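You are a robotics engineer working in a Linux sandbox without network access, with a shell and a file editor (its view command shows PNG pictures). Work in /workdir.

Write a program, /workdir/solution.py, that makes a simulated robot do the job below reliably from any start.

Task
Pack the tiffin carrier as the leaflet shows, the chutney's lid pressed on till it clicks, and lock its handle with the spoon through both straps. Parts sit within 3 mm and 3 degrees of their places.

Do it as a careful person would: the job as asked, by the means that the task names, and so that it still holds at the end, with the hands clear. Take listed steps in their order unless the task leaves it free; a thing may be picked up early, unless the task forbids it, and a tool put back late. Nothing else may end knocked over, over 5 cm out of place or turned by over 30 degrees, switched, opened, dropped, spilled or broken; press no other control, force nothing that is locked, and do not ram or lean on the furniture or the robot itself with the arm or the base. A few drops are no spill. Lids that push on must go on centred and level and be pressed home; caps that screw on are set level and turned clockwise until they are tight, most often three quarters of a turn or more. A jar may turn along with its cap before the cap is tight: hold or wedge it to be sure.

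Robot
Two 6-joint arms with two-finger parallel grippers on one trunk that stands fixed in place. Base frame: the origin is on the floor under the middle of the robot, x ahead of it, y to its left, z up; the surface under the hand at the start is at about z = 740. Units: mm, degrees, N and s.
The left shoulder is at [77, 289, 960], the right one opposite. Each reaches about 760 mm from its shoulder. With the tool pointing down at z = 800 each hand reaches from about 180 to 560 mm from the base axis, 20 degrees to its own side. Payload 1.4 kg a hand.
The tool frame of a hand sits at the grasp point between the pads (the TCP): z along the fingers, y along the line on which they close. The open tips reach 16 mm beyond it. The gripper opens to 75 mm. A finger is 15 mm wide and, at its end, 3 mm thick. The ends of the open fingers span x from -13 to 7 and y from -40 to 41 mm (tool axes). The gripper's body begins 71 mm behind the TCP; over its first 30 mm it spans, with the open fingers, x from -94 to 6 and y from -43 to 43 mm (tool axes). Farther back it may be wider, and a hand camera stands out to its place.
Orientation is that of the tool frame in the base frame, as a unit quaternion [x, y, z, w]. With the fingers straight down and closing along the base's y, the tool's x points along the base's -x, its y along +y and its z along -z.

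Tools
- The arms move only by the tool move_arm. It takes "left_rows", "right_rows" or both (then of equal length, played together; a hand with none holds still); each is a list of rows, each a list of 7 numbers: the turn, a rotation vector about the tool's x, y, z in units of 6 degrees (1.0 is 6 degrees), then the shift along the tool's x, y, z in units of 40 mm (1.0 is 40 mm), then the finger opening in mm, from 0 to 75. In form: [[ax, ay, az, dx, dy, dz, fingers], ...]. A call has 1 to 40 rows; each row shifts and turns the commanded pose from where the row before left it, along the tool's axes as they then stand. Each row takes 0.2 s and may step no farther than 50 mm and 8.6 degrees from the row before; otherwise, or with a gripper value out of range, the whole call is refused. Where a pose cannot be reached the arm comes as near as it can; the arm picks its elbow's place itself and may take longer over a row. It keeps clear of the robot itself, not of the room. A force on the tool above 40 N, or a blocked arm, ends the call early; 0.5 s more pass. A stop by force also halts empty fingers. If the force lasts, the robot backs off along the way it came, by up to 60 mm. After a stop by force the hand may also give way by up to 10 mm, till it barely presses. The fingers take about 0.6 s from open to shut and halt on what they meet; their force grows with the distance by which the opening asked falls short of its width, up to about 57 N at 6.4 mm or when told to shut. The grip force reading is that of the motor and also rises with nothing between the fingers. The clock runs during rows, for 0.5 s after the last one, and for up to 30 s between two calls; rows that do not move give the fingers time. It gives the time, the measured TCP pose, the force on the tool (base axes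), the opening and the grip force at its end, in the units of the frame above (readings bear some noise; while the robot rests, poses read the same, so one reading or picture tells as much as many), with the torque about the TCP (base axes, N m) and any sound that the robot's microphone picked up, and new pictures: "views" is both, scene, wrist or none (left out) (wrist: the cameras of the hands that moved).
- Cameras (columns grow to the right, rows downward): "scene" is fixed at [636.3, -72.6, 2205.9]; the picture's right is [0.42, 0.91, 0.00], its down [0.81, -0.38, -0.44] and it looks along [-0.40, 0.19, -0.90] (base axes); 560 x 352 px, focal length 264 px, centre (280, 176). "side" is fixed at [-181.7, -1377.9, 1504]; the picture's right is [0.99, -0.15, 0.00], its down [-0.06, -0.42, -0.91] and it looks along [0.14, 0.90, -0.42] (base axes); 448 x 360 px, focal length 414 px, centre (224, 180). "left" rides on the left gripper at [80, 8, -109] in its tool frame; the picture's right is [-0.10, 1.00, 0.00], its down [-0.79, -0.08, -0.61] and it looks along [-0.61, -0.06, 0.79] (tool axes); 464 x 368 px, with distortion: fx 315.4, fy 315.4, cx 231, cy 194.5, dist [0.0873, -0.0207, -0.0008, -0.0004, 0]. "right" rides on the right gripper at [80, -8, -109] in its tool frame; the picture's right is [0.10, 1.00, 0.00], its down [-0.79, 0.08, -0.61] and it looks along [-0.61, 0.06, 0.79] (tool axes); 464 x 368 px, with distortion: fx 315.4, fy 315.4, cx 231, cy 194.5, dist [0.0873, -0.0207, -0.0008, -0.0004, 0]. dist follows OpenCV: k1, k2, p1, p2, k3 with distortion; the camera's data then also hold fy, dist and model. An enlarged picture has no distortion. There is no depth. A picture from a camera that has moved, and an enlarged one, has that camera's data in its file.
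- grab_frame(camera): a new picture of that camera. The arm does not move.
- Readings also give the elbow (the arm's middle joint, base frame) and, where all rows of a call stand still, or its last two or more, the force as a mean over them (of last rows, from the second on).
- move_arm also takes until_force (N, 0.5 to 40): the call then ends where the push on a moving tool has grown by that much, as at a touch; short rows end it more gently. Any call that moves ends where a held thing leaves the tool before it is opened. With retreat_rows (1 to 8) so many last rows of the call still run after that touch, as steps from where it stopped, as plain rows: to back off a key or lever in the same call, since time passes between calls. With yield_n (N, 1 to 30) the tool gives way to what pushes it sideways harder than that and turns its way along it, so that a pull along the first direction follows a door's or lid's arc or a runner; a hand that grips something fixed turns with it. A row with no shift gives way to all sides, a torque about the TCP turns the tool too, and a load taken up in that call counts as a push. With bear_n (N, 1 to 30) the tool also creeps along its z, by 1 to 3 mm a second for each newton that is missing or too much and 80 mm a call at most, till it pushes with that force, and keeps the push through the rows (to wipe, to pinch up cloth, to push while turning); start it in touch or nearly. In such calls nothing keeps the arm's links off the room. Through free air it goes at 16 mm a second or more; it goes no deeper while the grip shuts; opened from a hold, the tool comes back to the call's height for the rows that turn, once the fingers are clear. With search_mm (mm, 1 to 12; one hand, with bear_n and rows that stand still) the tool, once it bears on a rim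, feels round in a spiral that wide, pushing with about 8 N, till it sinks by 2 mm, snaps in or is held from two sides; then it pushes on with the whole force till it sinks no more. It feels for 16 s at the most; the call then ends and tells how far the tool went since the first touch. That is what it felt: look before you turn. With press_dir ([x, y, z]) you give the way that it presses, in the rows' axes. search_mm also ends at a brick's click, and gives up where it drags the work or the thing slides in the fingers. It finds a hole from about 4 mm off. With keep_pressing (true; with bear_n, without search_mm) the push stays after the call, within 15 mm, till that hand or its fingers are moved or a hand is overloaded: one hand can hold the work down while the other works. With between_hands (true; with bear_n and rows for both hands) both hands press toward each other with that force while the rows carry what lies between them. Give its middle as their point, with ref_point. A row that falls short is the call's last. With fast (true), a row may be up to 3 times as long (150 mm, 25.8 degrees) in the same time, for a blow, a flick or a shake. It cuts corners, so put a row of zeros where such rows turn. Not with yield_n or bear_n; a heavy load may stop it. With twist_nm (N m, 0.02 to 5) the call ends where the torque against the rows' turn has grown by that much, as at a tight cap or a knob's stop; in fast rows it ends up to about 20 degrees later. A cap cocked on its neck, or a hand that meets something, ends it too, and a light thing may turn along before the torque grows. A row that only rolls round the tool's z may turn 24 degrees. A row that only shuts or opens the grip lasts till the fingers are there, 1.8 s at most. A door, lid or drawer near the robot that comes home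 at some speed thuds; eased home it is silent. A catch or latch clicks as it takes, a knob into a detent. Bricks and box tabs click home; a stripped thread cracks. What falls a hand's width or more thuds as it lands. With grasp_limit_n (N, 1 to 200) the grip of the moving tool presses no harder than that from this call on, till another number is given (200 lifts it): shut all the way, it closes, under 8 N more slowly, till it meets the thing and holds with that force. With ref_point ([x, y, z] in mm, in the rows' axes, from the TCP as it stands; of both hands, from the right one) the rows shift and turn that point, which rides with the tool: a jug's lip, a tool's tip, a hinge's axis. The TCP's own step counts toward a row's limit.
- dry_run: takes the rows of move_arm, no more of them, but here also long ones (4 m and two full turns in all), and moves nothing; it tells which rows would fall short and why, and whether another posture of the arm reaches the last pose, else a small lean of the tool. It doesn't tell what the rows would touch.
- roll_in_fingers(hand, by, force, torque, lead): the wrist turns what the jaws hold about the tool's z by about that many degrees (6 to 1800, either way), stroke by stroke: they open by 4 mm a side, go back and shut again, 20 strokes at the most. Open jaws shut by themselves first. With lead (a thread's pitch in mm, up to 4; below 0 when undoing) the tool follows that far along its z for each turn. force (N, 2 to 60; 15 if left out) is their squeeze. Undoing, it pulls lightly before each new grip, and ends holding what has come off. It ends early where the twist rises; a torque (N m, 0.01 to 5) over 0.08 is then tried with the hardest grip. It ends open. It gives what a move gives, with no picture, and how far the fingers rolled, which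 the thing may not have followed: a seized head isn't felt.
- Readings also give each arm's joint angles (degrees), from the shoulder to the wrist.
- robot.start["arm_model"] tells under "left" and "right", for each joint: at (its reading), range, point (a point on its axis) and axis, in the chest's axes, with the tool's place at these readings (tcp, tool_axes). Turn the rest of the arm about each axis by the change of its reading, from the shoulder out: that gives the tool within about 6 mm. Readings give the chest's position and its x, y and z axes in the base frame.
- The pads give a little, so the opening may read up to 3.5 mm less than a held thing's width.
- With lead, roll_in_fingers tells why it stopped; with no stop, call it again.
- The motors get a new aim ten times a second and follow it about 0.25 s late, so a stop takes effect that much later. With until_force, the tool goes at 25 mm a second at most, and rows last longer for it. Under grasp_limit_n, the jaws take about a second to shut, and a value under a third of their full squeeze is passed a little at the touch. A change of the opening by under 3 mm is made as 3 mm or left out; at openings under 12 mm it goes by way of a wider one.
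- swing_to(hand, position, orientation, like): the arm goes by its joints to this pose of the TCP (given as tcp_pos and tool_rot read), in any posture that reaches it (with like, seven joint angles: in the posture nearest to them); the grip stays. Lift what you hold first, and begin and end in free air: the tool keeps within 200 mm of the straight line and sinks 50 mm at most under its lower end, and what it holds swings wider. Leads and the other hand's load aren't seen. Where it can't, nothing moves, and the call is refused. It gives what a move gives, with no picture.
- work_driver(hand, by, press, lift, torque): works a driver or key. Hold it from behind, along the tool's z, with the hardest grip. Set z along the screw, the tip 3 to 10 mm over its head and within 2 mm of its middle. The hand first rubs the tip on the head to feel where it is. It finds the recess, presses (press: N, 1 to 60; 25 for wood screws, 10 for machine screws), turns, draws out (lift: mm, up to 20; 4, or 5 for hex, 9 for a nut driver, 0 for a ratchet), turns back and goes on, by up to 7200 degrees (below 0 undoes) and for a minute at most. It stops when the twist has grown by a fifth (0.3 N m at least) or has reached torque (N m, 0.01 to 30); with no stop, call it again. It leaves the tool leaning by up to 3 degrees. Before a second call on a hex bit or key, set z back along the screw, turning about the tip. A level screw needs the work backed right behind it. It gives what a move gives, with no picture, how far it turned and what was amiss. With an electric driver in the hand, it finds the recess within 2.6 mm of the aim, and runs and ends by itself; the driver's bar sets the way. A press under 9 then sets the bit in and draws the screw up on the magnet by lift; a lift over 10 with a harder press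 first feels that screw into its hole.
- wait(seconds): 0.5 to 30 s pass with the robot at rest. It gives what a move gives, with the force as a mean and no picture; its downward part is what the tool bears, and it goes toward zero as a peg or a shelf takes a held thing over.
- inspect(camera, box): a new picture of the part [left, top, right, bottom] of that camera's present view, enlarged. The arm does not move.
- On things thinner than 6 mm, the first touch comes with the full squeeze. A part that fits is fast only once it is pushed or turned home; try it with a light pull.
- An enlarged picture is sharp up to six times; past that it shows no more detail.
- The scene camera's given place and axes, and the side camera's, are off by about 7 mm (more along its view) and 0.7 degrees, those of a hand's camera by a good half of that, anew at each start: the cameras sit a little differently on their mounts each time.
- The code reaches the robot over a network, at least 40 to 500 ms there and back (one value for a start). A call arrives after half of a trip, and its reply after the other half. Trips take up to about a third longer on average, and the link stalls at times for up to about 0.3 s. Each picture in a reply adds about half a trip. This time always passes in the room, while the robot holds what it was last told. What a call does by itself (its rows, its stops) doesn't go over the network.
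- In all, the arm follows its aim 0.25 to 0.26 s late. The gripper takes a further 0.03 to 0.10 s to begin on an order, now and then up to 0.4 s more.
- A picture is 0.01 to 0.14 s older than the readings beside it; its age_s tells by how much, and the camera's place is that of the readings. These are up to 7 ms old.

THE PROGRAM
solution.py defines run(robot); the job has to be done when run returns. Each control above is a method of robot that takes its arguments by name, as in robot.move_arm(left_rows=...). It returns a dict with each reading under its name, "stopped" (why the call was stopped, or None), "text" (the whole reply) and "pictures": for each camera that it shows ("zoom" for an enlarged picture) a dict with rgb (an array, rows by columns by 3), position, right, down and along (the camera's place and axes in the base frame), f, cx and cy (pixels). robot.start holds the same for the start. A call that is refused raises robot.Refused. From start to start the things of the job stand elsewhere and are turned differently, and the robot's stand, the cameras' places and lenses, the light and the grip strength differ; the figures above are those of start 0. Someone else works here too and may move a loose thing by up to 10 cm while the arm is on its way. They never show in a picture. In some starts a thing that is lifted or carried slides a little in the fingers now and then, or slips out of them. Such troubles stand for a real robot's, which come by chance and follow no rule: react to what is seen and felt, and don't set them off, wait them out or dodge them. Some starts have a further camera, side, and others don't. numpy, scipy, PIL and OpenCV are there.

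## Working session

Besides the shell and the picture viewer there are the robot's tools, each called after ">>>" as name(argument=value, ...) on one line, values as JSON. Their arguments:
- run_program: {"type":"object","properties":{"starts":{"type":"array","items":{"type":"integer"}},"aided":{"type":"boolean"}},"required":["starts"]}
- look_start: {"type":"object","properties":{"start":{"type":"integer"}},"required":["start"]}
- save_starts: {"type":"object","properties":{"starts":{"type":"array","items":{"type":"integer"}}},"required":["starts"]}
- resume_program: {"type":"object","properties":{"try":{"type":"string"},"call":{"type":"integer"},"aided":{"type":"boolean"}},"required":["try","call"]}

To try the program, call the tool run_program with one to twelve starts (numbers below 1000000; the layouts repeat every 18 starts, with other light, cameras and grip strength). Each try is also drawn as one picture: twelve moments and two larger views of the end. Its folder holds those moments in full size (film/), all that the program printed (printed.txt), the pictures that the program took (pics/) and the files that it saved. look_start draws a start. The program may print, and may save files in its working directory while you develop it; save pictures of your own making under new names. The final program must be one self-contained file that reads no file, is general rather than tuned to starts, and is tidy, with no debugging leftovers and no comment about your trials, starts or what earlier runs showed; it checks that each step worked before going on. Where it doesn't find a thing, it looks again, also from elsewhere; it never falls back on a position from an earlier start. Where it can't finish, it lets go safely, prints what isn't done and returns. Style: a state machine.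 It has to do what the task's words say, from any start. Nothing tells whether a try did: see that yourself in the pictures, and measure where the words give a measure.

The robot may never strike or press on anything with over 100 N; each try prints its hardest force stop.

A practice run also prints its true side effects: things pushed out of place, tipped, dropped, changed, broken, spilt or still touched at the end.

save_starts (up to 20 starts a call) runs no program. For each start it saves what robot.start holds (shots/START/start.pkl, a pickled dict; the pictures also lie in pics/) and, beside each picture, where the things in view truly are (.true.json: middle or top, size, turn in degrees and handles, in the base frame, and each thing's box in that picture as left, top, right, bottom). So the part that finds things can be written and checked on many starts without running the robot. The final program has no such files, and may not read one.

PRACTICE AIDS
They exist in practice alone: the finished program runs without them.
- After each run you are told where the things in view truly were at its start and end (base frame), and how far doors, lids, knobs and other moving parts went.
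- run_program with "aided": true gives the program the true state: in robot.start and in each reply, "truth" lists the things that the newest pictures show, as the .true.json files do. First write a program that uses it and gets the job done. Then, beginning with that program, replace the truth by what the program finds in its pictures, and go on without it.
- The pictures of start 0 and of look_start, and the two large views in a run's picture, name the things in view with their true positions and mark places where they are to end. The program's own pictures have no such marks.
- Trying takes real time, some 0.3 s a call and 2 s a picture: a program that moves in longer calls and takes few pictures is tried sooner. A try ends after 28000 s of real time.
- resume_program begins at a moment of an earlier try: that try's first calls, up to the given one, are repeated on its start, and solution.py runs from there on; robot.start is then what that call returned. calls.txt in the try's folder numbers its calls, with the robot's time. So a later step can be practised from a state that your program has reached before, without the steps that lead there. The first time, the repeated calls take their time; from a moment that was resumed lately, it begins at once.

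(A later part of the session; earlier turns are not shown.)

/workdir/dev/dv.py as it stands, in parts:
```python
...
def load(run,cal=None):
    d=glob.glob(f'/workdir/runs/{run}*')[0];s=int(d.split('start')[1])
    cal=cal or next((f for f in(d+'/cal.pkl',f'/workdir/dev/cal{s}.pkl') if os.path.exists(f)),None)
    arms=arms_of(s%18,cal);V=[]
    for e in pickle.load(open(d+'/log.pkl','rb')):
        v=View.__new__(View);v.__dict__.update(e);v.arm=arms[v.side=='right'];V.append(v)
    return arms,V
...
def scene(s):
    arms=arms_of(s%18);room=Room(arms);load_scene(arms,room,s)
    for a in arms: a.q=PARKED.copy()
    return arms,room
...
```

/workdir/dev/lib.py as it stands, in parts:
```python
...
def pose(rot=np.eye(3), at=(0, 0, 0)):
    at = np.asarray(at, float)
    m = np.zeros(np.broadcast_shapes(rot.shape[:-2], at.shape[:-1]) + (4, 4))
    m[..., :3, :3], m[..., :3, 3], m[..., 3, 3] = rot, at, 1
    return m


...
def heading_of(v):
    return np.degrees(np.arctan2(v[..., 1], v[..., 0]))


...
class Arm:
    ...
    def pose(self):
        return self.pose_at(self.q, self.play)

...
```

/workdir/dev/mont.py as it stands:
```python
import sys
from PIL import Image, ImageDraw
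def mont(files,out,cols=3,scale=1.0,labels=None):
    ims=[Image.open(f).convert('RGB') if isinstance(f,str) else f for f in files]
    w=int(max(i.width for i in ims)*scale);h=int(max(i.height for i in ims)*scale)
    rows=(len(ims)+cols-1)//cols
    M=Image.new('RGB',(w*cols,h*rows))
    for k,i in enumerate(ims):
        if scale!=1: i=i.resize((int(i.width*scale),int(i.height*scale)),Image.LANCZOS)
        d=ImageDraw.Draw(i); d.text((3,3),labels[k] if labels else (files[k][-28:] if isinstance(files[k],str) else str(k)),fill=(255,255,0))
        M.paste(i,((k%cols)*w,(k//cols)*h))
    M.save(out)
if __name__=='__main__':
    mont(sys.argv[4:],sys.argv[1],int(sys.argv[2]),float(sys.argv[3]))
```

```bash
cd /workdir && cat src/i_plan.py dev/util.py dev/wrap.py dev/e6.py dev/t9.py dev/t10.py dev/dv.py dev/build.py dev/ed.py
```

```text
# ----------------------------------------------------------------------------------------------
# Planning how a thing is taken up and put down
# ----------------------------------------------------------------------------------------------

class Grip:
    """The ways in which a shape can be held: the hand's poses on it, each with a cost.

    The point of the thing lies between the pads, so deep that the fingertips' middle passes it."""

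    def __init__(self, point, depth, width, approach, release, force, headings, pitches, rolls, roll_cost=1.0):
        self.width, self.approach, self.release, self.force = width, approach, release, force
        angles = grid(headings, pitches, rolls)
        self.grasps = pose(hand_rotation(*angles.T), point) @ shift(0.4 * depth, 0, depth - FINGER[0, 0])
        self.costs = ((angles[:, 1] - 10) / 45) ** 2 + roll_cost * (angles[:, 2] / 20) ** 2


PITCHES = np.arange(-25, 46, 5)
GRIPS = {
    TIN: Grip((0, 59.2, 39), 9, 1.6, 24, 12, 200, [0, 180], PITCHES, [0]),
    LID: Grip((0, 59.2, 13.5), 4, 1.6, 24, 12, 200, [0, 180], PITCHES, [0]),
    PADDU: Grip((0, 0, 13), 5.5, 39, 50, 43, 4, [0], PITCHES, np.arange(-15, 16, 5)),
    IDLI: Grip((0, 0, 10), 5, 45, 55, 49, 4, [0], PITCHES, np.arange(-8, 9, 4), 3),
    LADDU: Grip((0, 0, 15), 6.5, 33, 46, 37.5, 4, [0], PITCHES, np.arange(-15, 16, 5)),
    CUP: Grip((0, 0, 20), 8, 44, 58, 51, 15, [0], PITCHES, [0]),
    CAP: Grip((0, 0, 8), 3.5, 48, 62, 55, 12, [0], PITCHES, [0]),
    HANDLE: Grip((0, 0, 38), 10, 18, 40, 32, 200, [0], PITCHES, np.arange(-60, 61, 10), 0.15),
}
NO_WAY = -99.0


class Move(NamedTuple):
    """A thing's way to a place. The hand's poses lead from free air to the thing and to the place."""
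    arm: Arm
    thing: Thing
    grasp: np.ndarray
    to_thing: list
    to_place: list
    merit: float


def turned(shape, at, step):
    """The poses in which a shape would look the same."""
    yaws = np.arange(0, 360, step if shape in ROUND else 180)
    return at @ upright(np.zeros(3), yaws)


class Planner:
    """Chooses arm, grasp and heading so that the hand is within reach and clear at both ends."""

    def __init__(self, room):
        self.room = room

    def merits(self, arm, tools, opening, rise, without):
        """How good poses of the hand are, from 0 downward."""
        flat, merits = tools.reshape(-1, 4, 4), np.full(tools.shape[:-2], NO_WAY)
        q = arm.joints_for(np.array([flat, shift(z=rise) @ flat]), rounds=2)
        margins = arm.chain.margin(q).min(0)
        index = np.flatnonzero(margins > 0.5)
        if len(index):
            bulk = hand_points(opening)
            lowest = transform(flat[index], bulk[bulk[:, 2] < -30])[..., 2].min(1) - TABLE_Z
            gaps = np.min([self.room.clearance(flat[index], opening, without), lowest - 10,
                           self.room.elbow_room(arm, q[0, index], opening) - 15], axis=0)
            merits.flat[index] = np.where(gaps > 0.5, -12 * np.exp(-gaps / 2.5) - 3 * np.exp(-margins[index] / 2), NO_WAY)
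        return merits

    def way_out(self, arm, tool, opening, first, without, held=None):
        """Poses that lead from free air to a pose of the hand, ending with a first step backward."""
        raised = shift(*first) @ tool
        needed = min(4.5, self.room.clearance(tool[None], opening, without)[0] - 0.7)
        if self.room.clearance(pose(at=np.outer(np.linspace(0, 1, 13), first)) @ tool, opening, without).min() < needed:
            return None
        homeward = unit((arm.chain.points[0] - tool[:3, 3]) * [1, 1, 0])
        for way in (EZ, -tool[:3, 2], unit(EZ + 0.5 * homeward), unit(EZ + tool[:3, 0]), unit(EZ + 2 * homeward)):
            tools = pose(at=np.outer(np.arange(0, 180, 6), way)) @ raised
            gaps = self.room.clearance(tools, opening, without, held, 20)
            q = arm.joints_for(tools)
            passable = (gaps > needed) & (arm.chain.margin(q) > 0) & (self.room.elbow_room(arm, q, opening, held) > 12)
            free = np.flatnonzero(np.logical_and.accumulate(passable) & (gaps > 16))
            if len(free):
                return [tools[free[0]]] * bool(free[0]) + [raised, tool]
        return None

    def placings(self, arm, things, place, rise):
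        """Merits and poses of the hand with one of the things at a place, by grasp and heading."""
        grip, gone = GRIPS[things[0].shape], things[0] if len(things) == 1 else None
        tools = turned(things[0].shape, place, 5) @ grip.grasps[:, None]
        return self.merits(arm, tools, grip.release, rise, gone) - grip.costs[:, None], tools

    def takings(self, arm, thing, at, wanted):
        """Merits and poses of the hand on a thing that stands somewhere, for the wanted grasps."""
        grip = GRIPS[thing.shape]
        tools = turned(thing.shape, at, 12) @ grip.grasps[:, None]
        merits = np.full(tools.shape[:2], NO_WAY)
        merits[wanted] = self.merits(arm, tools[wanted], grip.approach + 4, 60, thing)
        return merits, tools

    def move(self, arm, thing, placings, rise):
        """The best way for an arm to bring a thing to its place, if any."""
        grip, (placing, at_place) = GRIPS[thing.shape], placings
        taking, at_thing = self.takings(arm, thing, thing.pose, placing.max(1) > NO_WAY)
        for _ in range(40):
            totals = taking.max(1) + placing.max(1)
            i = totals.argmax()
            if totals[i] <= NO_WAY:
                break
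            j, k = taking[i].argmax(), placing[i].argmax()
            backward = 65 * unit(EZ - 2 * at_thing[i, j, :3, 2])
            to_thing = self.way_out(arm, at_thing[i, j], grip.approach, backward, thing)
            to_place = self.way_out(arm, at_place[i, k], grip.release, rise * EZ, thing,
                                    Thing(thing.shape, inverse(grip.grasps[i])))
            if to_thing and to_place:
                return Move(arm, thing, grip.grasps[i], to_thing, to_place, totals[i])
            (placing if to_thing else taking)[i, k if to_thing else j] = NO_WAY
        return None

    def best_move(self, things, placings, rise):
        moves = [self.move(arm, thing, options, rise) for arm, options in placings.items() for thing in things]
        return max(filter(None, moves), key=lambda move: move.merit, default=None)

    def plan(self, things, place, rise, may_relay=True):
        """A move of one of the things to the place or, where that is much better, to a bare spot
        from which a hand can take it there. Also tells which of the two it is."""
        placings = {arm: self.placings(arm, things, place, rise) for arm in self.room.arms}
        direct = self.best_move(things, placings, rise)
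        best, to_beat = direct, direct.merit + 2 if direct else NO_WAY
        if not may_relay or max(merits.max() for merits, _ in placings.values()) < to_beat:
            return direct, True
        second = max(placings, key=lambda arm: placings[arm][0].max())
        onward = placings[second][0].max(1)
        for spot in self.relay_spots(things, second):
            taking = self.takings(second, things[0], spot, onward > onward.max() - 2)[0]
            rest = (taking.max(1) + onward).max()
            if rest > to_beat:
                move = self.best_move(things, {arm: self.placings(arm, things, spot, 50) for arm in placings}, 50)
                if move and move.merit + rest > to_beat:
                    best, to_beat = move, move.merit + rest + 1
        return best, best is direct

    def relay_spots(self, things, second):
        """Bare spots that lie well for the arm nearest to the things and for a second arm."""
        shape, (spots, flat) = things[0].shape, self.room.bare
        first = min(self.room.arms, key=lambda arm: min(length(t.middle - arm.chain.points[0]) for t in things))
        room = np.minimum(flat + 12, gap_to(self.room.things, spots + 8 * EZ, 200)) - shape.radius
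        reaches = [length((spots - arm.chain.points[0])[:, :2]) for arm in (first, second)]
        costs = np.abs(reaches[0] - 400) ** 2 + 1.5 * np.abs(reaches[1] - 360) ** 2 - 200 * np.minimum(room, 60)
        costs[room < 18] = np.inf
        for _ in range(8):
            if np.isfinite(costs.min()):
                spot = spots[costs.argmin()]
                costs[length(spots - spot) < 55] = np.inf
                for yaw in [0] if shape in ROUND else [0, 45, 90, 135]:
                    yield upright(spot, yaw)


import pickle, os
PARK=np.array([-25,-10,90,60,90,0.])
LOG=[]
def calibrated(robot,s):
    arms=[Arm(robot,h) for h in('left','right')]
    for a,c in zip(arms,pickle.load(open(f'/workdir/dev/cal{s}.pkl','rb'))): a.offsets,a.base_error,a.flex,a.mount=c
    return arms
def keep(v,tag,**kw):
    LOG.append(dict({k:x for k,x in v.__dict__.items() if k!='arm'},side=v.arm.side,tag=tag,**kw));return v
def save(): pickle.dump(LOG,open('log.pkl','wb'))
def zoom(a,p,r,tag,**kw):
    cam=a.pose@a.mount;l=transform(inverse(cam),np.array(p,float));f=l[:2]/l[2];r2=f@f
    u=315.4*f*(1+.0873*r2-.0207*r2*r2)+[231,194.5];h=max(31,315.4*r/l[2])*np.array([1.26,1])
    return keep(a.look(np.r_[np.maximum(u-h,0),np.minimum(u+h,[464,368])]),tag,**kw)
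def viewq(a,target,eye,zmin=950,n=30000,seed=0):
    rng=np.random.default_rng(seed);target=np.array(target,float)
    E=eye+rng.normal(size=(n,3))*rng.uniform(0,80,(n,1));d=unit(target-E)
    l=unit(np.c_[rng.uniform(-.4,.4,n),rng.uniform(-.42,-.25,n),np.ones(n)])
    def basis(z,x): x=unit(x-z*(x*z).sum(-1,keepdims=True));return np.stack([x,np.cross(z,x),z],-1)
    T=pose(basis(d,rng.normal(size=(n,3)))@basis(l,EX).swapaxes(1,2),E)@inverse(a.mount)
    q=a.chain.backward(T);ok=(a.chain.margin(q)>8)&(transform(T,[[0,0,16],[-94,0,-71],[100,0,-109],[-44,0,-200]])[:,:,2].min(1)>zmin)
    i=np.argmin(np.where(ok,length(E-eye)+.2*np.nan_to_num(np.abs(q-a.q).max(1)),1e9));return a.joints_for(T[i])
def safe_swing(a,q,zmin=940):
    for via in ([],[np.r_[(q[0]+a.q[0])/2,-10,80,50,90,(q[5]+a.q[5])/2]]):
        z=a.chain.forward(joint_path([a.q,*via,q],4))[:,2,3]
        if z.min()>=min(zmin,z[0],z[-1])-1: break
    a.swing(*via,q);a.robot.wait(seconds=.5)
def load_scene(arms,room,s):
    d=pickle.load(open(f'/workdir/dev/scene{s}.pkl','rb'));SH={x.name:x for x in COLOURS}
    for a,c in zip(arms,d['arms']): a.__dict__.update(c)
    room.things=[Thing(SH[n],p) for n,p in d['things']];room.bare=d['bare'];room.floor=TABLE_Z
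    room.fixtures[1:]=[Thing(Shape('leaflet',boxes=d['leaf'][0]),d['leaf'][1])]
_run=run
CALLS=[]
class Spy:
    def __init__(s,r): s.r=r;s.start=r.start;s.Refused=r.Refused
    def __getattr__(s,n):
        def f(**k):
            o=getattr(s.r,n)(**k);CALLS.append((n,k,{a:b for a,b in o.items() if a!='pictures'}));return o
        return f
def run(robot):
    try: _run(Spy(robot))
    finally: save();pickle.dump(CALLS,open('calls.pkl','wb'))
def run(robot):
    import time
    arms=[Arm(robot,h) for h in('left','right')];room=Room(arms);views=[]
    for a in arms: room.travel(a,PARKED)
    for a in arms:
        for q in room.survey_postures(a):
            room.travel(a,q);views.append(keep(a.look(),'survey'))
        room.travel(a,PARKED)
    c=Calibration(arms,views);m=c.solve()
    print(len(c.points),round(m,2),a.reply['time'],round(time.process_time()))
    LOG.clear();[keep(v,'survey') for v in views]
    pickle.dump([(a.offsets,a.base_error,a.flex,a.mount) for a in arms],open('cal.pkl','wb'))
    pickle.dump(c.points,open('points.pkl','wb'))
from dv import *
KIT={FRAME:1,TIN:3,LID:1,HANDLE:1,REST:1,SPOON:1,CUP:1,CAP:1,PADDU:4,LADDU:2,IDLI:3}
for s in map(int,sys.argv[1:]):
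    arms,V=load(SURV[s]);T=truth(s);t0=time.time()
    for a in arms: a.table_colour=table_colour([v for v in V if v.arm is a])
    things=[]
    for sh,n in KIT.items():
        f=find(sh,V,things,n,near=things[0].pose[:3,3] if things and sh is not TIN else None);things+=f
        if len(f)<n: print('MISSING',sh.name)
    if s==0 and len(things)<19: things.append(Thing(IDLI,shift(204,-273,744)))
    L=levelling(things)
    for x in things+V: x.pose=L@x.pose
    for v in V: v.hand=L@v.hand
    E=[min((o.pose[:3,3]-t.pose[:3,3] for o in things if o.shape is t.shape),key=length) for t in T]
    leaf=find_leaflet(pickle.load(open(f'../runs/{SURV[s]}/points.pkl','rb')),np.random.default_rng(0));bare=bare_spots(V,things)
    print(s,'err',np.mean(E,0),np.std(E,0),round(time.time()-t0),to_rotvec(L[:3,:3]),leaf.pose[:3,2],leaf.shape.boxes[0].ravel().round(),(bare[1]>40).sum())
    print('   z',np.array([t.pose[2,3]-740 for t in things]).round(1))
    pickle.dump(dict(things=[(t.shape.name,t.pose) for t in things],arms=[{k:getattr(a,k) for k in'offsets base_error flex mount table_colour'.split()}|dict(levelling=L) for a in arms],leaf=(leaf.shape.boxes,leaf.pose),bare=bare),open(f'scene{s}.pkl','wb'))
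from dv import *
ST=[(TIN,0,0,3)]+[(PADDU,x,y,4.5) for y in(-22.6,22.6) for x in(-23.4,23.4)]+[(TIN,0,0,45)]+[(IDLI,x,y,46.5) for x,y in((-26,-15),(26,-15),(0,29.7))]+[(TIN,0,0,87),(CUP,0,18,88.5),(LADDU,-24,-24,88.5),(LADDU,24,-24,88.5),(CAP,0,18,108),(LID,0,0,129),(HANDLE,0,0,146)]
for s in map(int,sys.argv[1:]):
    arms,room=scene(s);P=Planner(room);F=room.things[0].pose
    if F[1,0]>0: F=F@upright([0,0,0],180.)
    done=[];o=f'{s}: ';t0=time.time()
    for sh,*p in ST:
        for hop in range(3):
            m,direct=P.plan([t for t in room.things if t.shape is sh and t not in done],F@shift(*p),178-p[2] if sh in(LID,HANDLE,TIN) else 35 if sh is CAP else 55,hop<2)
            if not m: o+=sh.name+' NONE; ';break
            m.thing.pose=m.to_place[-1]@inverse(m.grasp)
            o+='%s%s %s %s m%.1f c%.1f; '%('' if direct else '~',sh.name[:4],m.arm.side[0],','.join(map(str,hpr(m.to_place[-1]))),m.merit,room.clearance(m.to_place[-1][None],GRIPS[sh].release,m.thing)[0])
            if direct and sh not in(TIN,LID,PADDU) and m.merit>-3: o=o[:o.rindex(sh.name[:4])]
            if direct: done.append(m.thing);break
    print(o,round(time.time()-t0))
import sys,pickle,glob,os,time; sys.path.insert(0,'/workdir/dev')
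import lib; from lib import *
from mont import mont
from PIL import Image
np.set_printoptions(suppress=True,linewidth=170,precision=2)
class Rb: pass
def arms_of(s=0,cal=None):
    r=Rb(); r.start=pickle.load(open(f'/workdir/shots/{s}/start.pkl','rb'))
    arms=[Arm(r,h) for h in('left','right')]
    if cal:
        for a,c in zip(arms,pickle.load(open(cal,'rb'))): a.offsets,a.base_error,a.flex,a.mount=c
    return arms
def load(run,cal=None):
    d=glob.glob(f'/workdir/runs/{run}*')[0];s=int(d.split('start')[1])
    cal=cal or next((f for f in(d+'/cal.pkl',f'/workdir/dev/cal{s}.pkl') if os.path.exists(f)),None)
    arms=arms_of(s%18,cal);V=[]
    for e in pickle.load(open(d+'/log.pkl','rb')):
        v=View.__new__(View);v.__dict__.update(e);v.arm=arms[v.side=='right'];V.append(v)
    return arms,V
def show(ims,cols=4,scale=1,out='/workdir/dev/m1.png',labels=None,gamma=1):
    ims=[getattr(i,'rgb',i) for i in ims];h=max(i.shape[0] for i in ims);w=max(i.shape[1] for i in ims)
    ims=[np.pad(i if i.ndim==3 else np.dstack([i]*3),((0,h-i.shape[0]),(0,w-i.shape[1]),(0,0))) for i in ims]
    mont([Image.fromarray(np.uint8(255*(np.clip(i,0,255)/255)**gamma)) for i in ims],out,cols,scale,labels or [str(i) for i in range(len(ims))])
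def draw(v,pts,k=2,col=(255,0,0),im=None,line=False):
    im=cv2.resize(v.rgb,None,fx=k,fy=k,interpolation=cv2.INTER_CUBIC) if im is None else im
    u=np.round(((v.project(np.asarray(pts,float))+.5)*k-.5)*16).astype(np.int32)
    if line: cv2.polylines(im,[u],False,col,1,cv2.LINE_AA,4)
    else:
        for p in u: cv2.circle(im,tuple(map(int,p)),10,col,-1,cv2.LINE_AA,4)
    return im
def rect(v,T,xr,yr,res=.2,step=10,gamma=.6):
    """warp onto plane z=0 of pose T, x to the right, y up; with grid ticks"""
    xs=np.arange(xr[0],xr[1],res);ys=np.arange(yr[1],yr[0],-res);X,Y=np.meshgrid(xs,ys)
    u=v.project(transform(T,np.c_[X.ravel(),Y.ravel(),0*X.ravel()])).reshape(*X.shape,2).astype(np.float32)
    im=cv2.remap(v.rgb,u,None,cv2.INTER_CUBIC);im=np.uint8(255*(im/255)**gamma);o=im.copy()
    for x in range(int(np.ceil(xr[0]/step))*step,int(xr[1]),step):
        c=int(round((x-xr[0])/res));cv2.line(o,(c,0),(c,9999),(255,0,0),1);cv2.putText(im,str(x),(c+1,im.shape[0]-3),0,.35,(255,255,0));cv2.putText(o,str(x),(c+1,im.shape[0]-3),0,.35,(255,255,0))
    for y in range(int(np.ceil(yr[0]/step))*step,int(yr[1]),step):
        c=int(round((yr[1]-y)/res));cv2.line(o,(0,c),(9999,c),(255,0,0),1);cv2.putText(im,str(y),(0,c-1),0,.35,(255,255,0));cv2.putText(o,str(y),(0,c-1),0,.35,(255,255,0))
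    return cv2.addWeighted(im,.75,o,.25,0)
def plane(x,y,at=(0,0,0)): return pose(np.array([x,y,np.cross(x,y)]).T,at)
def overlay(v,shape,T,k=1.5,others=(),im=None,col=(255,0,0)):
    p,_=shape.outline(transform(inverse(T),v.pose[:3,3]));p=transform(T,p)
    return draw(v,p[in_sight([Thing(shape,T),*others],p,v.pose[:3,3])],k,col,im)
def say(f,n=''): print(n,f.pose[:3,3],to_rotvec(f.pose[:3,:3]@turn(EZ,-heading_of(f.pose[:3,0])))[:2],round(heading_of(f.pose[:3,0]),2),'sup %.2f seen %.2f'%(f.support,f.seen),f.doubt)
import json
SURV={0:'011_start0',7:'011_start7',**{s:f'012_start{s}' for s in(3,4,8,11,13,17)}}
def truth(s):
    seen={}
    for f in glob.glob(f'/workdir/shots/{s%18}/pics/*.true.json'):
        for t in json.load(open(f))['things']: seen[tuple(t['centre'])]=t
    K=dict(frame=FRAME,tin=TIN,lid=LID,dumpling=PADDU,idli=IDLI,laddu=LADDU,cup=CUP,handle=HANDLE)
    return [Thing(K[t['name'].split()[-1]],upright(np.array(t['centre'])-[0,0,t['size'][2]/2],t['yaw'])) for t in seen.values()]
SH={s.name:s for s in COLOURS}
def things_of(s): return [Thing(SH[n],p) for n,p in pickle.load(open(f'/workdir/dev/things{s}.pkl','rb'))]
exec(open('/workdir/dev/util.py').read())
def scene(s):
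    arms=arms_of(s%18);room=Room(arms);load_scene(arms,room,s)
    for a in arms: a.q=PARKED.copy()
    return arms,room
def hpr(T):
    h,r,p=Rotation.from_matrix(T[:3,:3]@FINGERS_DOWN).as_euler('ZXY',degrees=True);return [round(h),round(-p),round(r)]
import sys,glob
s=''.join(open(f).read() for f in sorted(glob.glob('/workdir/src/*.py')))
open('/workdir/dev/lib.py','w').write(s)
if sys.argv[1:]!=['-']:
    open('/workdir/solution.py','w').write(s.rstrip('\n')+'\n'+''.join('\n\n'+open(f).read() for f in sys.argv[1:]))
def sub(f,*pairs):
    f='/workdir/'+f;s=open(f).read()
    for a,b in pairs:
        assert a in s,(f,a)
        s=s.replace(a,b)
    open(f,'w').write(s)
def between(f,a,b,new):
    f='/workdir/'+f;s=open(f).read();i=s.index(a);j=s.index(b,i+1) if b else len(s)
    open(f,'w').write(s[:i]+new+s[j:])
```

View /workdir/dev/leafR.png

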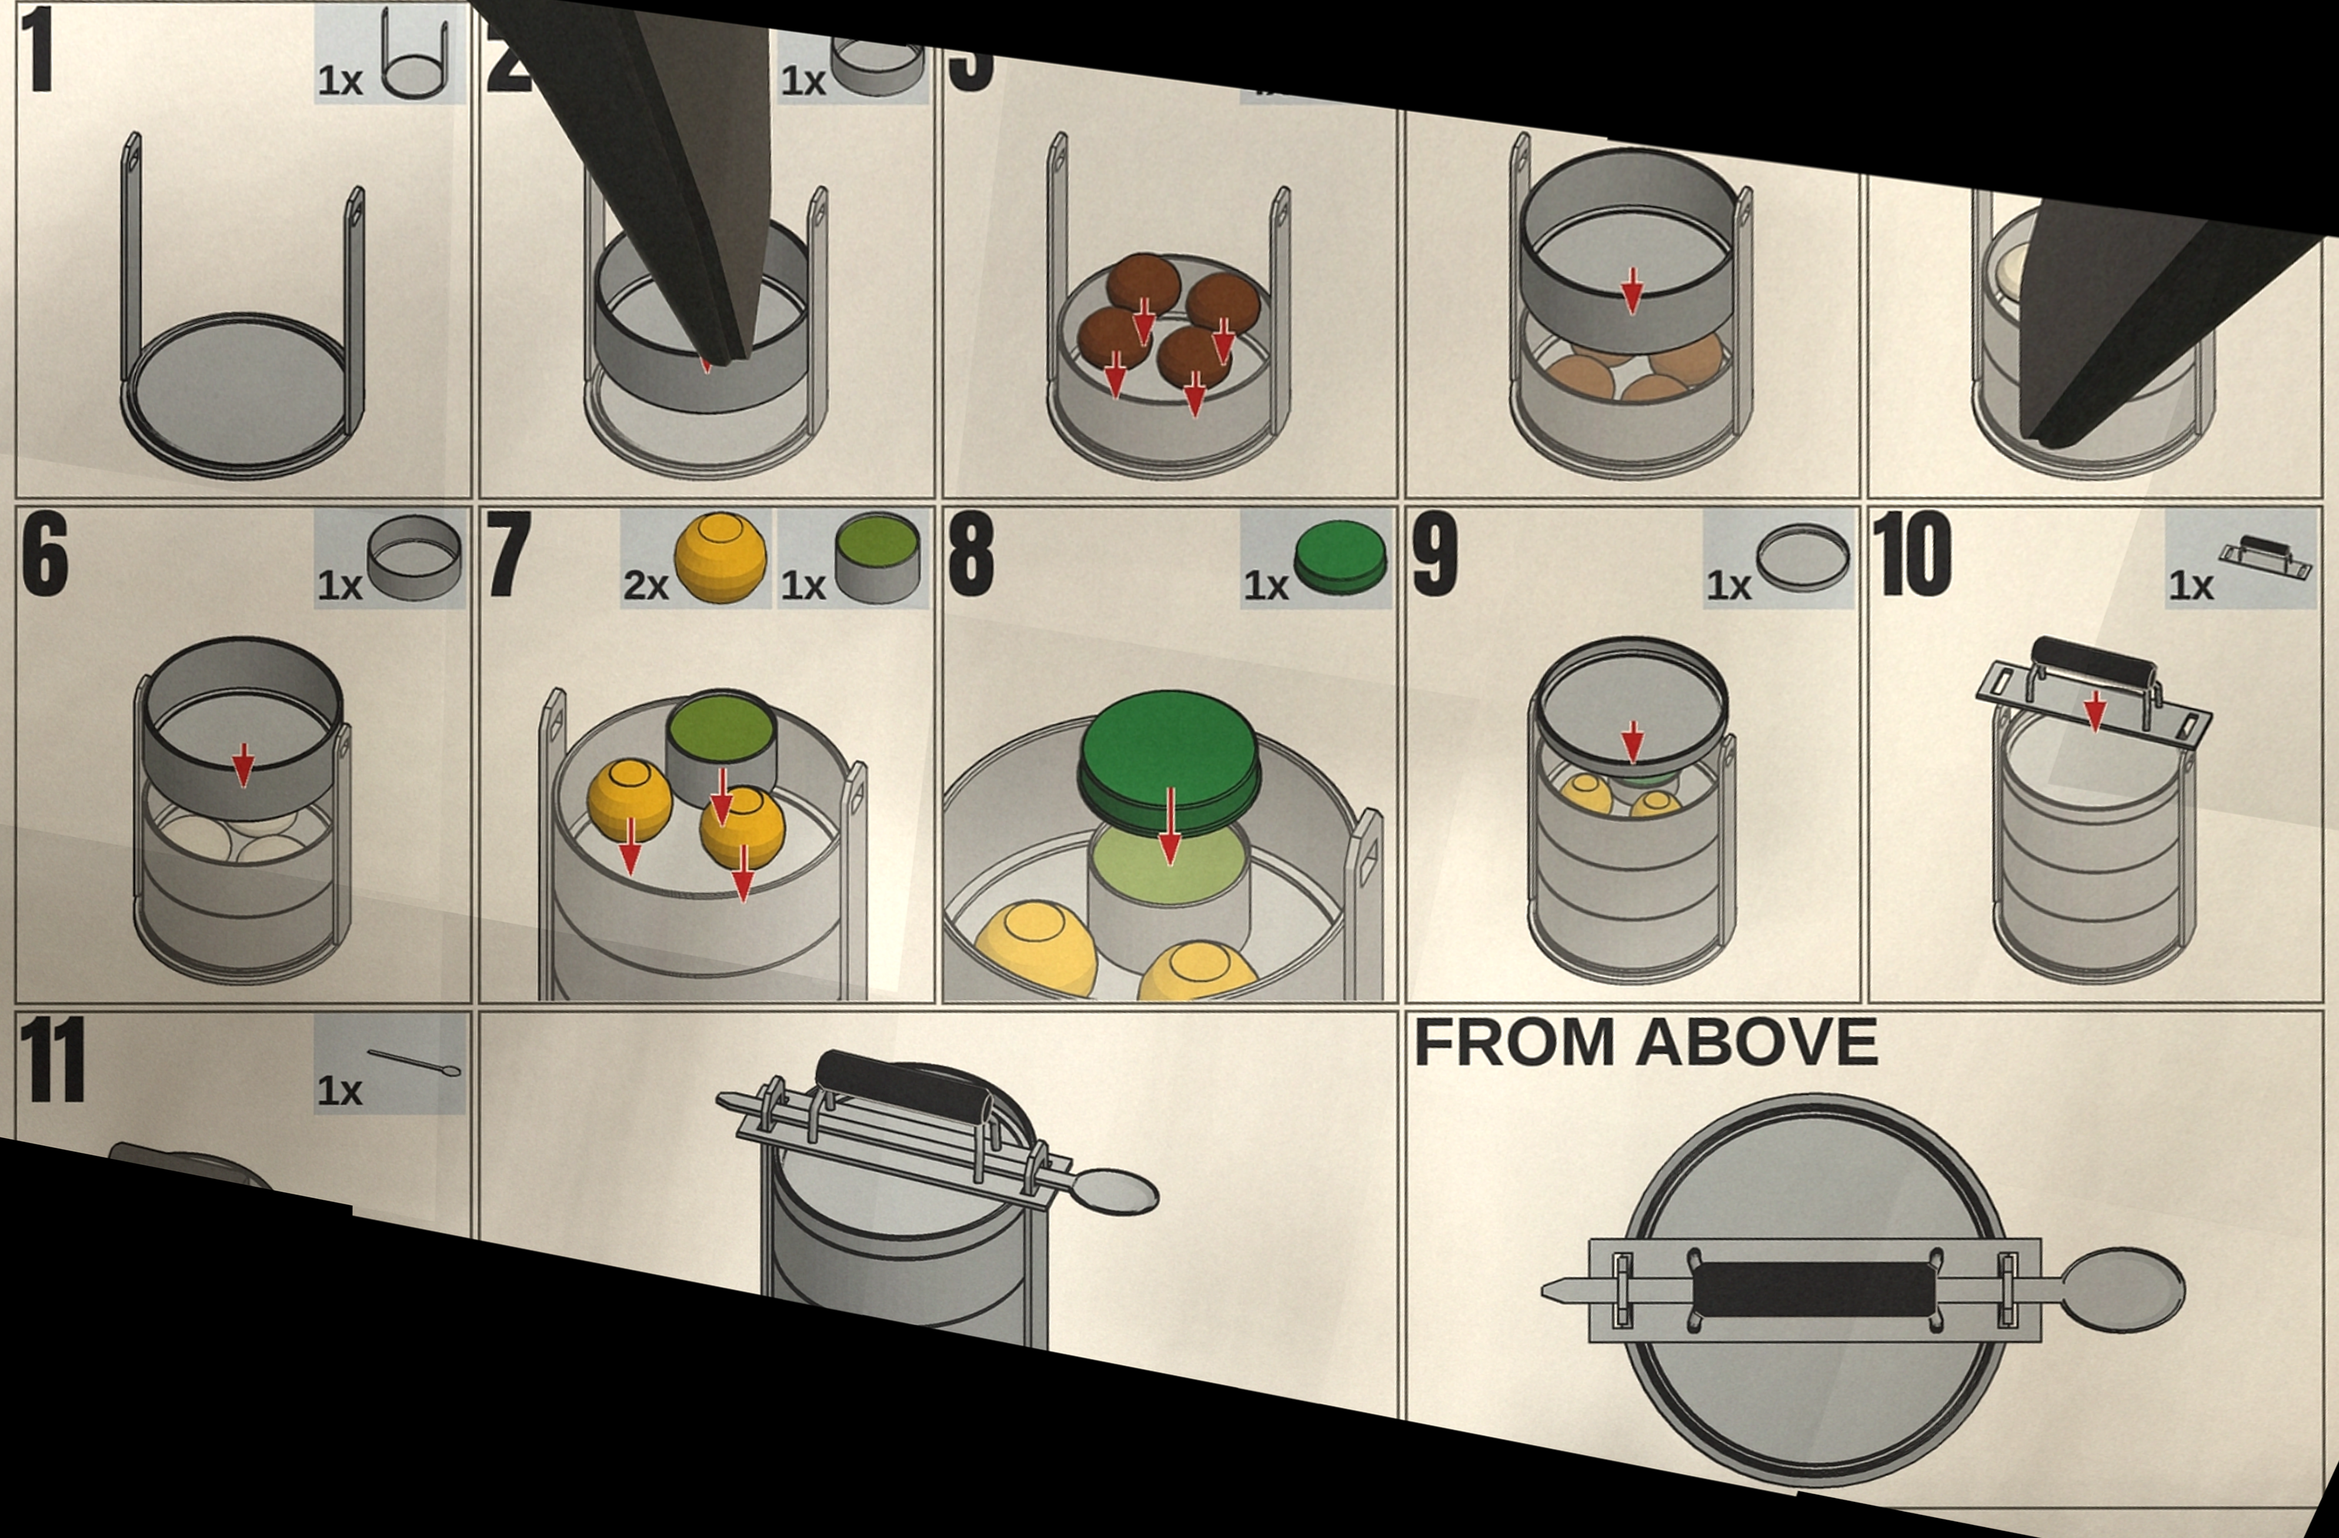

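View /workdir/start0/pics/000_side.png

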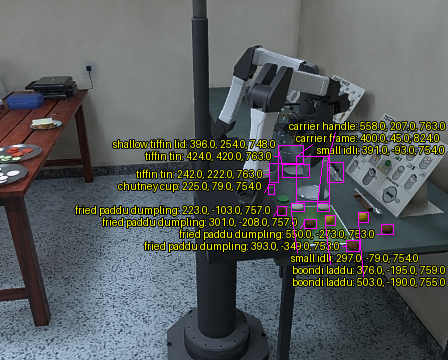

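```bash
cd /workdir/dev && export OMP_NUM_THREADS=1 && python3 -c "
from dv import *
a,V=load('010');print(set(v.rgb.shape for v in V))
C=pickle.load(open('../runs/010_start0/calls.pkl','rb'))
print([c for c in C if c[0]=='move_arm'][3][2])
print([c for c in C if c[0]=='inspect'][3][1:])
print(json.load(open('../shots/0/pics/000_scene.true.json'))['things'][:3])
"; ls ../runs/013_start14
```

```text
{(368, 464, 3), (374, 464, 3)}
calls.pkl
calls.txt
film
film.png
log.pkl
pics
printed.txt
solution.pyTraceback (most recent call last):
  File "<string>", line 4, in <module>
    C=pickle.load(open('../runs/010_start0/calls.pkl','rb'))
                  ~~~~^^^^^^^^^^^^^^^^^^^^^^^^^^^^^^^^^^^^^
FileNotFoundError: [Errno 2] No such file or directory: '../runs/010_start0/calls.pkl'
```

```bash
cd /workdir/dev && export OMP_NUM_THREADS=1 && python3 -c "
from dv import *
C=pickle.load(open('../runs/013_start14/calls.pkl','rb'))
print([c for c in C if c[0]=='move_arm'][3][2])
print([c for c in C if c[0]=='grab_frame'][3][1:])
print(json.load(open('../shots/0/pics/000_scene.true.json'))['things'][:3])
arms,room=scene(0)
for t in room.things: print(t.shape.name,t.pose[:3,3],round(heading_of(t.pose[:3,0])))
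"
```

```text
{'stopped': None, 'text': "time: 14.9\nleft_tcp_pos: [353.4, 377.5, 1171.4]\nleft_tool_rot: [0.667, 0.631, 0.389, -0.069]\nleft_force: [-1.6, 2.7, -3.0]\nleft_wrist_torque: [-0.06, -0.03, -0.02]\nleft_gripper_width: 75.0\nleft_finger_force: 0.1\nleft_joint angles: [13.5, -9.6, 0.0, 88.3, 78.9, 131.9, -88.4]\nleft_elbow: [37.1, 306.0, 1219.9]\nright_tcp_pos: [353.9, -437.4, 1110.4]\nright_tool_rot: [0.204, 0.917, -0.076, 0.334]\nright_force: [1.8, 0.8, 1.2]\nright_wrist_torque: [0.05, 0.02, -0.01]\nright_gripper_width: 75.0\nright_finger_force: 0.2\nright_joint angles: [-24.9, -10.3, 0.0, 90.0, 60.2, 90.3, 0.0]\nright_elbow: [36.0, -289.0, 1220.1]\nleft joints allow a turn about the tool's z of: [20.0, -220.0]\nchest position: [0.2, -0.1, 959.9]\nchest axes: [[1.0, 0.0, 0.0], [0.0, 1.0, 0.0], [0.0, 0.0, 1.0]]", 'time': 14.9, 'left_tcp_pos': [353.4, 377.5, 1171.4], 'left_tool_rot': [0.667, 0.631, 0.389, -0.069], 'left_force': [-1.6, 2.7, -3.0], 'left_wrist_torque': [-0.06, -0.03, -0.02], 'left_gripper_width': 75.0, 'left_finger_force': 0.1, 'left_joint angles': [13.5, -9.6, 0.0, 88.3, 78.9, 131.9, -88.4], 'left_elbow': [37.1, 306.0, 1219.9], 'right_tcp_pos': [353.9, -437.4, 1110.4], 'right_tool_rot': [0.204, 0.917, -0.076, 0.334], 'right_force': [1.8, 0.8, 1.2], 'right_wrist_torque': [0.05, 0.02, -0.01], 'right_gripper_width': 75.0, 'right_finger_force': 0.2, 'right_joint angles': [-24.9, -10.3, 0.0, 90.0, 60.2, 90.3, 0.0], 'right_elbow': [36.0, -289.0, 1220.1], "left joints allow a turn about the tool's z of": [20.0, -220.0], 'chest position': [0.2, -0.1, 959.9], 'chest axes': [[1.0, 0.0, 0.0], [0.0, 1.0, 0.0], [0.0, 0.0, 1.0]]}
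({'camera': 'left'}, {'stopped': None, 'text': 'taken', 'taken': ''})
[{'name': 'carrier frame', 'centre': [400.0, 45.0, 824.0], 'size': [130.0, 130.0, 168.0], 'yaw': -77.0, 'tilt': 0, 'foot_top_z': [740.0, 908.0], 'box': [272, 240, 296, 264]}, {'name': 'tiffin tin', 'centre': [242.0, 222.0, 763.0], 'size': [120.0, 120.0, 47.0], 'yaw': 77.0, 'tilt': 0, 'foot_top_z': [740.0, 787.0], 'box': [293, 200, 311, 222]}, {'name': 'tiffin tin', 'centre': [258.0, 403.0, 763.0], 'size': [120.0, 120.0, 47.0], 'yaw': 105.0, 'tilt': 0, 'foot_top_z': [740.0, 787.0], 'box': [319, 190, 341, 212]}]
frame [400.63  45.54 739.86] 103
tin [424.23 420.57 740.16] 0
tin [259.32 404.77 739.61] 0
tin [243.12 222.53 741.13] 0
lid [396.21 254.03 740.46] 0
handle [558.87 207.37 739.05] 84
spoon rest [571.65 -72.54 740.81] 90
spoon [572.58 -62.8  755.14] -90
chutney cup [225.6   78.55 739.85] 0
chutney lid [265.24   1.86 739.07] 0
paddu [ 393.64 -347.74  740.11] 0
paddu [ 550.05 -271.59  739.75] 0
paddu [ 301.51 -206.52  743.66] 0
paddu [ 223.87 -102.15  744.05] 0
laddu [ 503.42 -189.22  740.74] 0
laddu [ 376.6  -194.64  744.14] 0
idli [297.82 -78.06 744.34] 0
idli [391.9  -92.74 744.5 ] 0
idli [ 204.03 -273.    745.36] 0
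```

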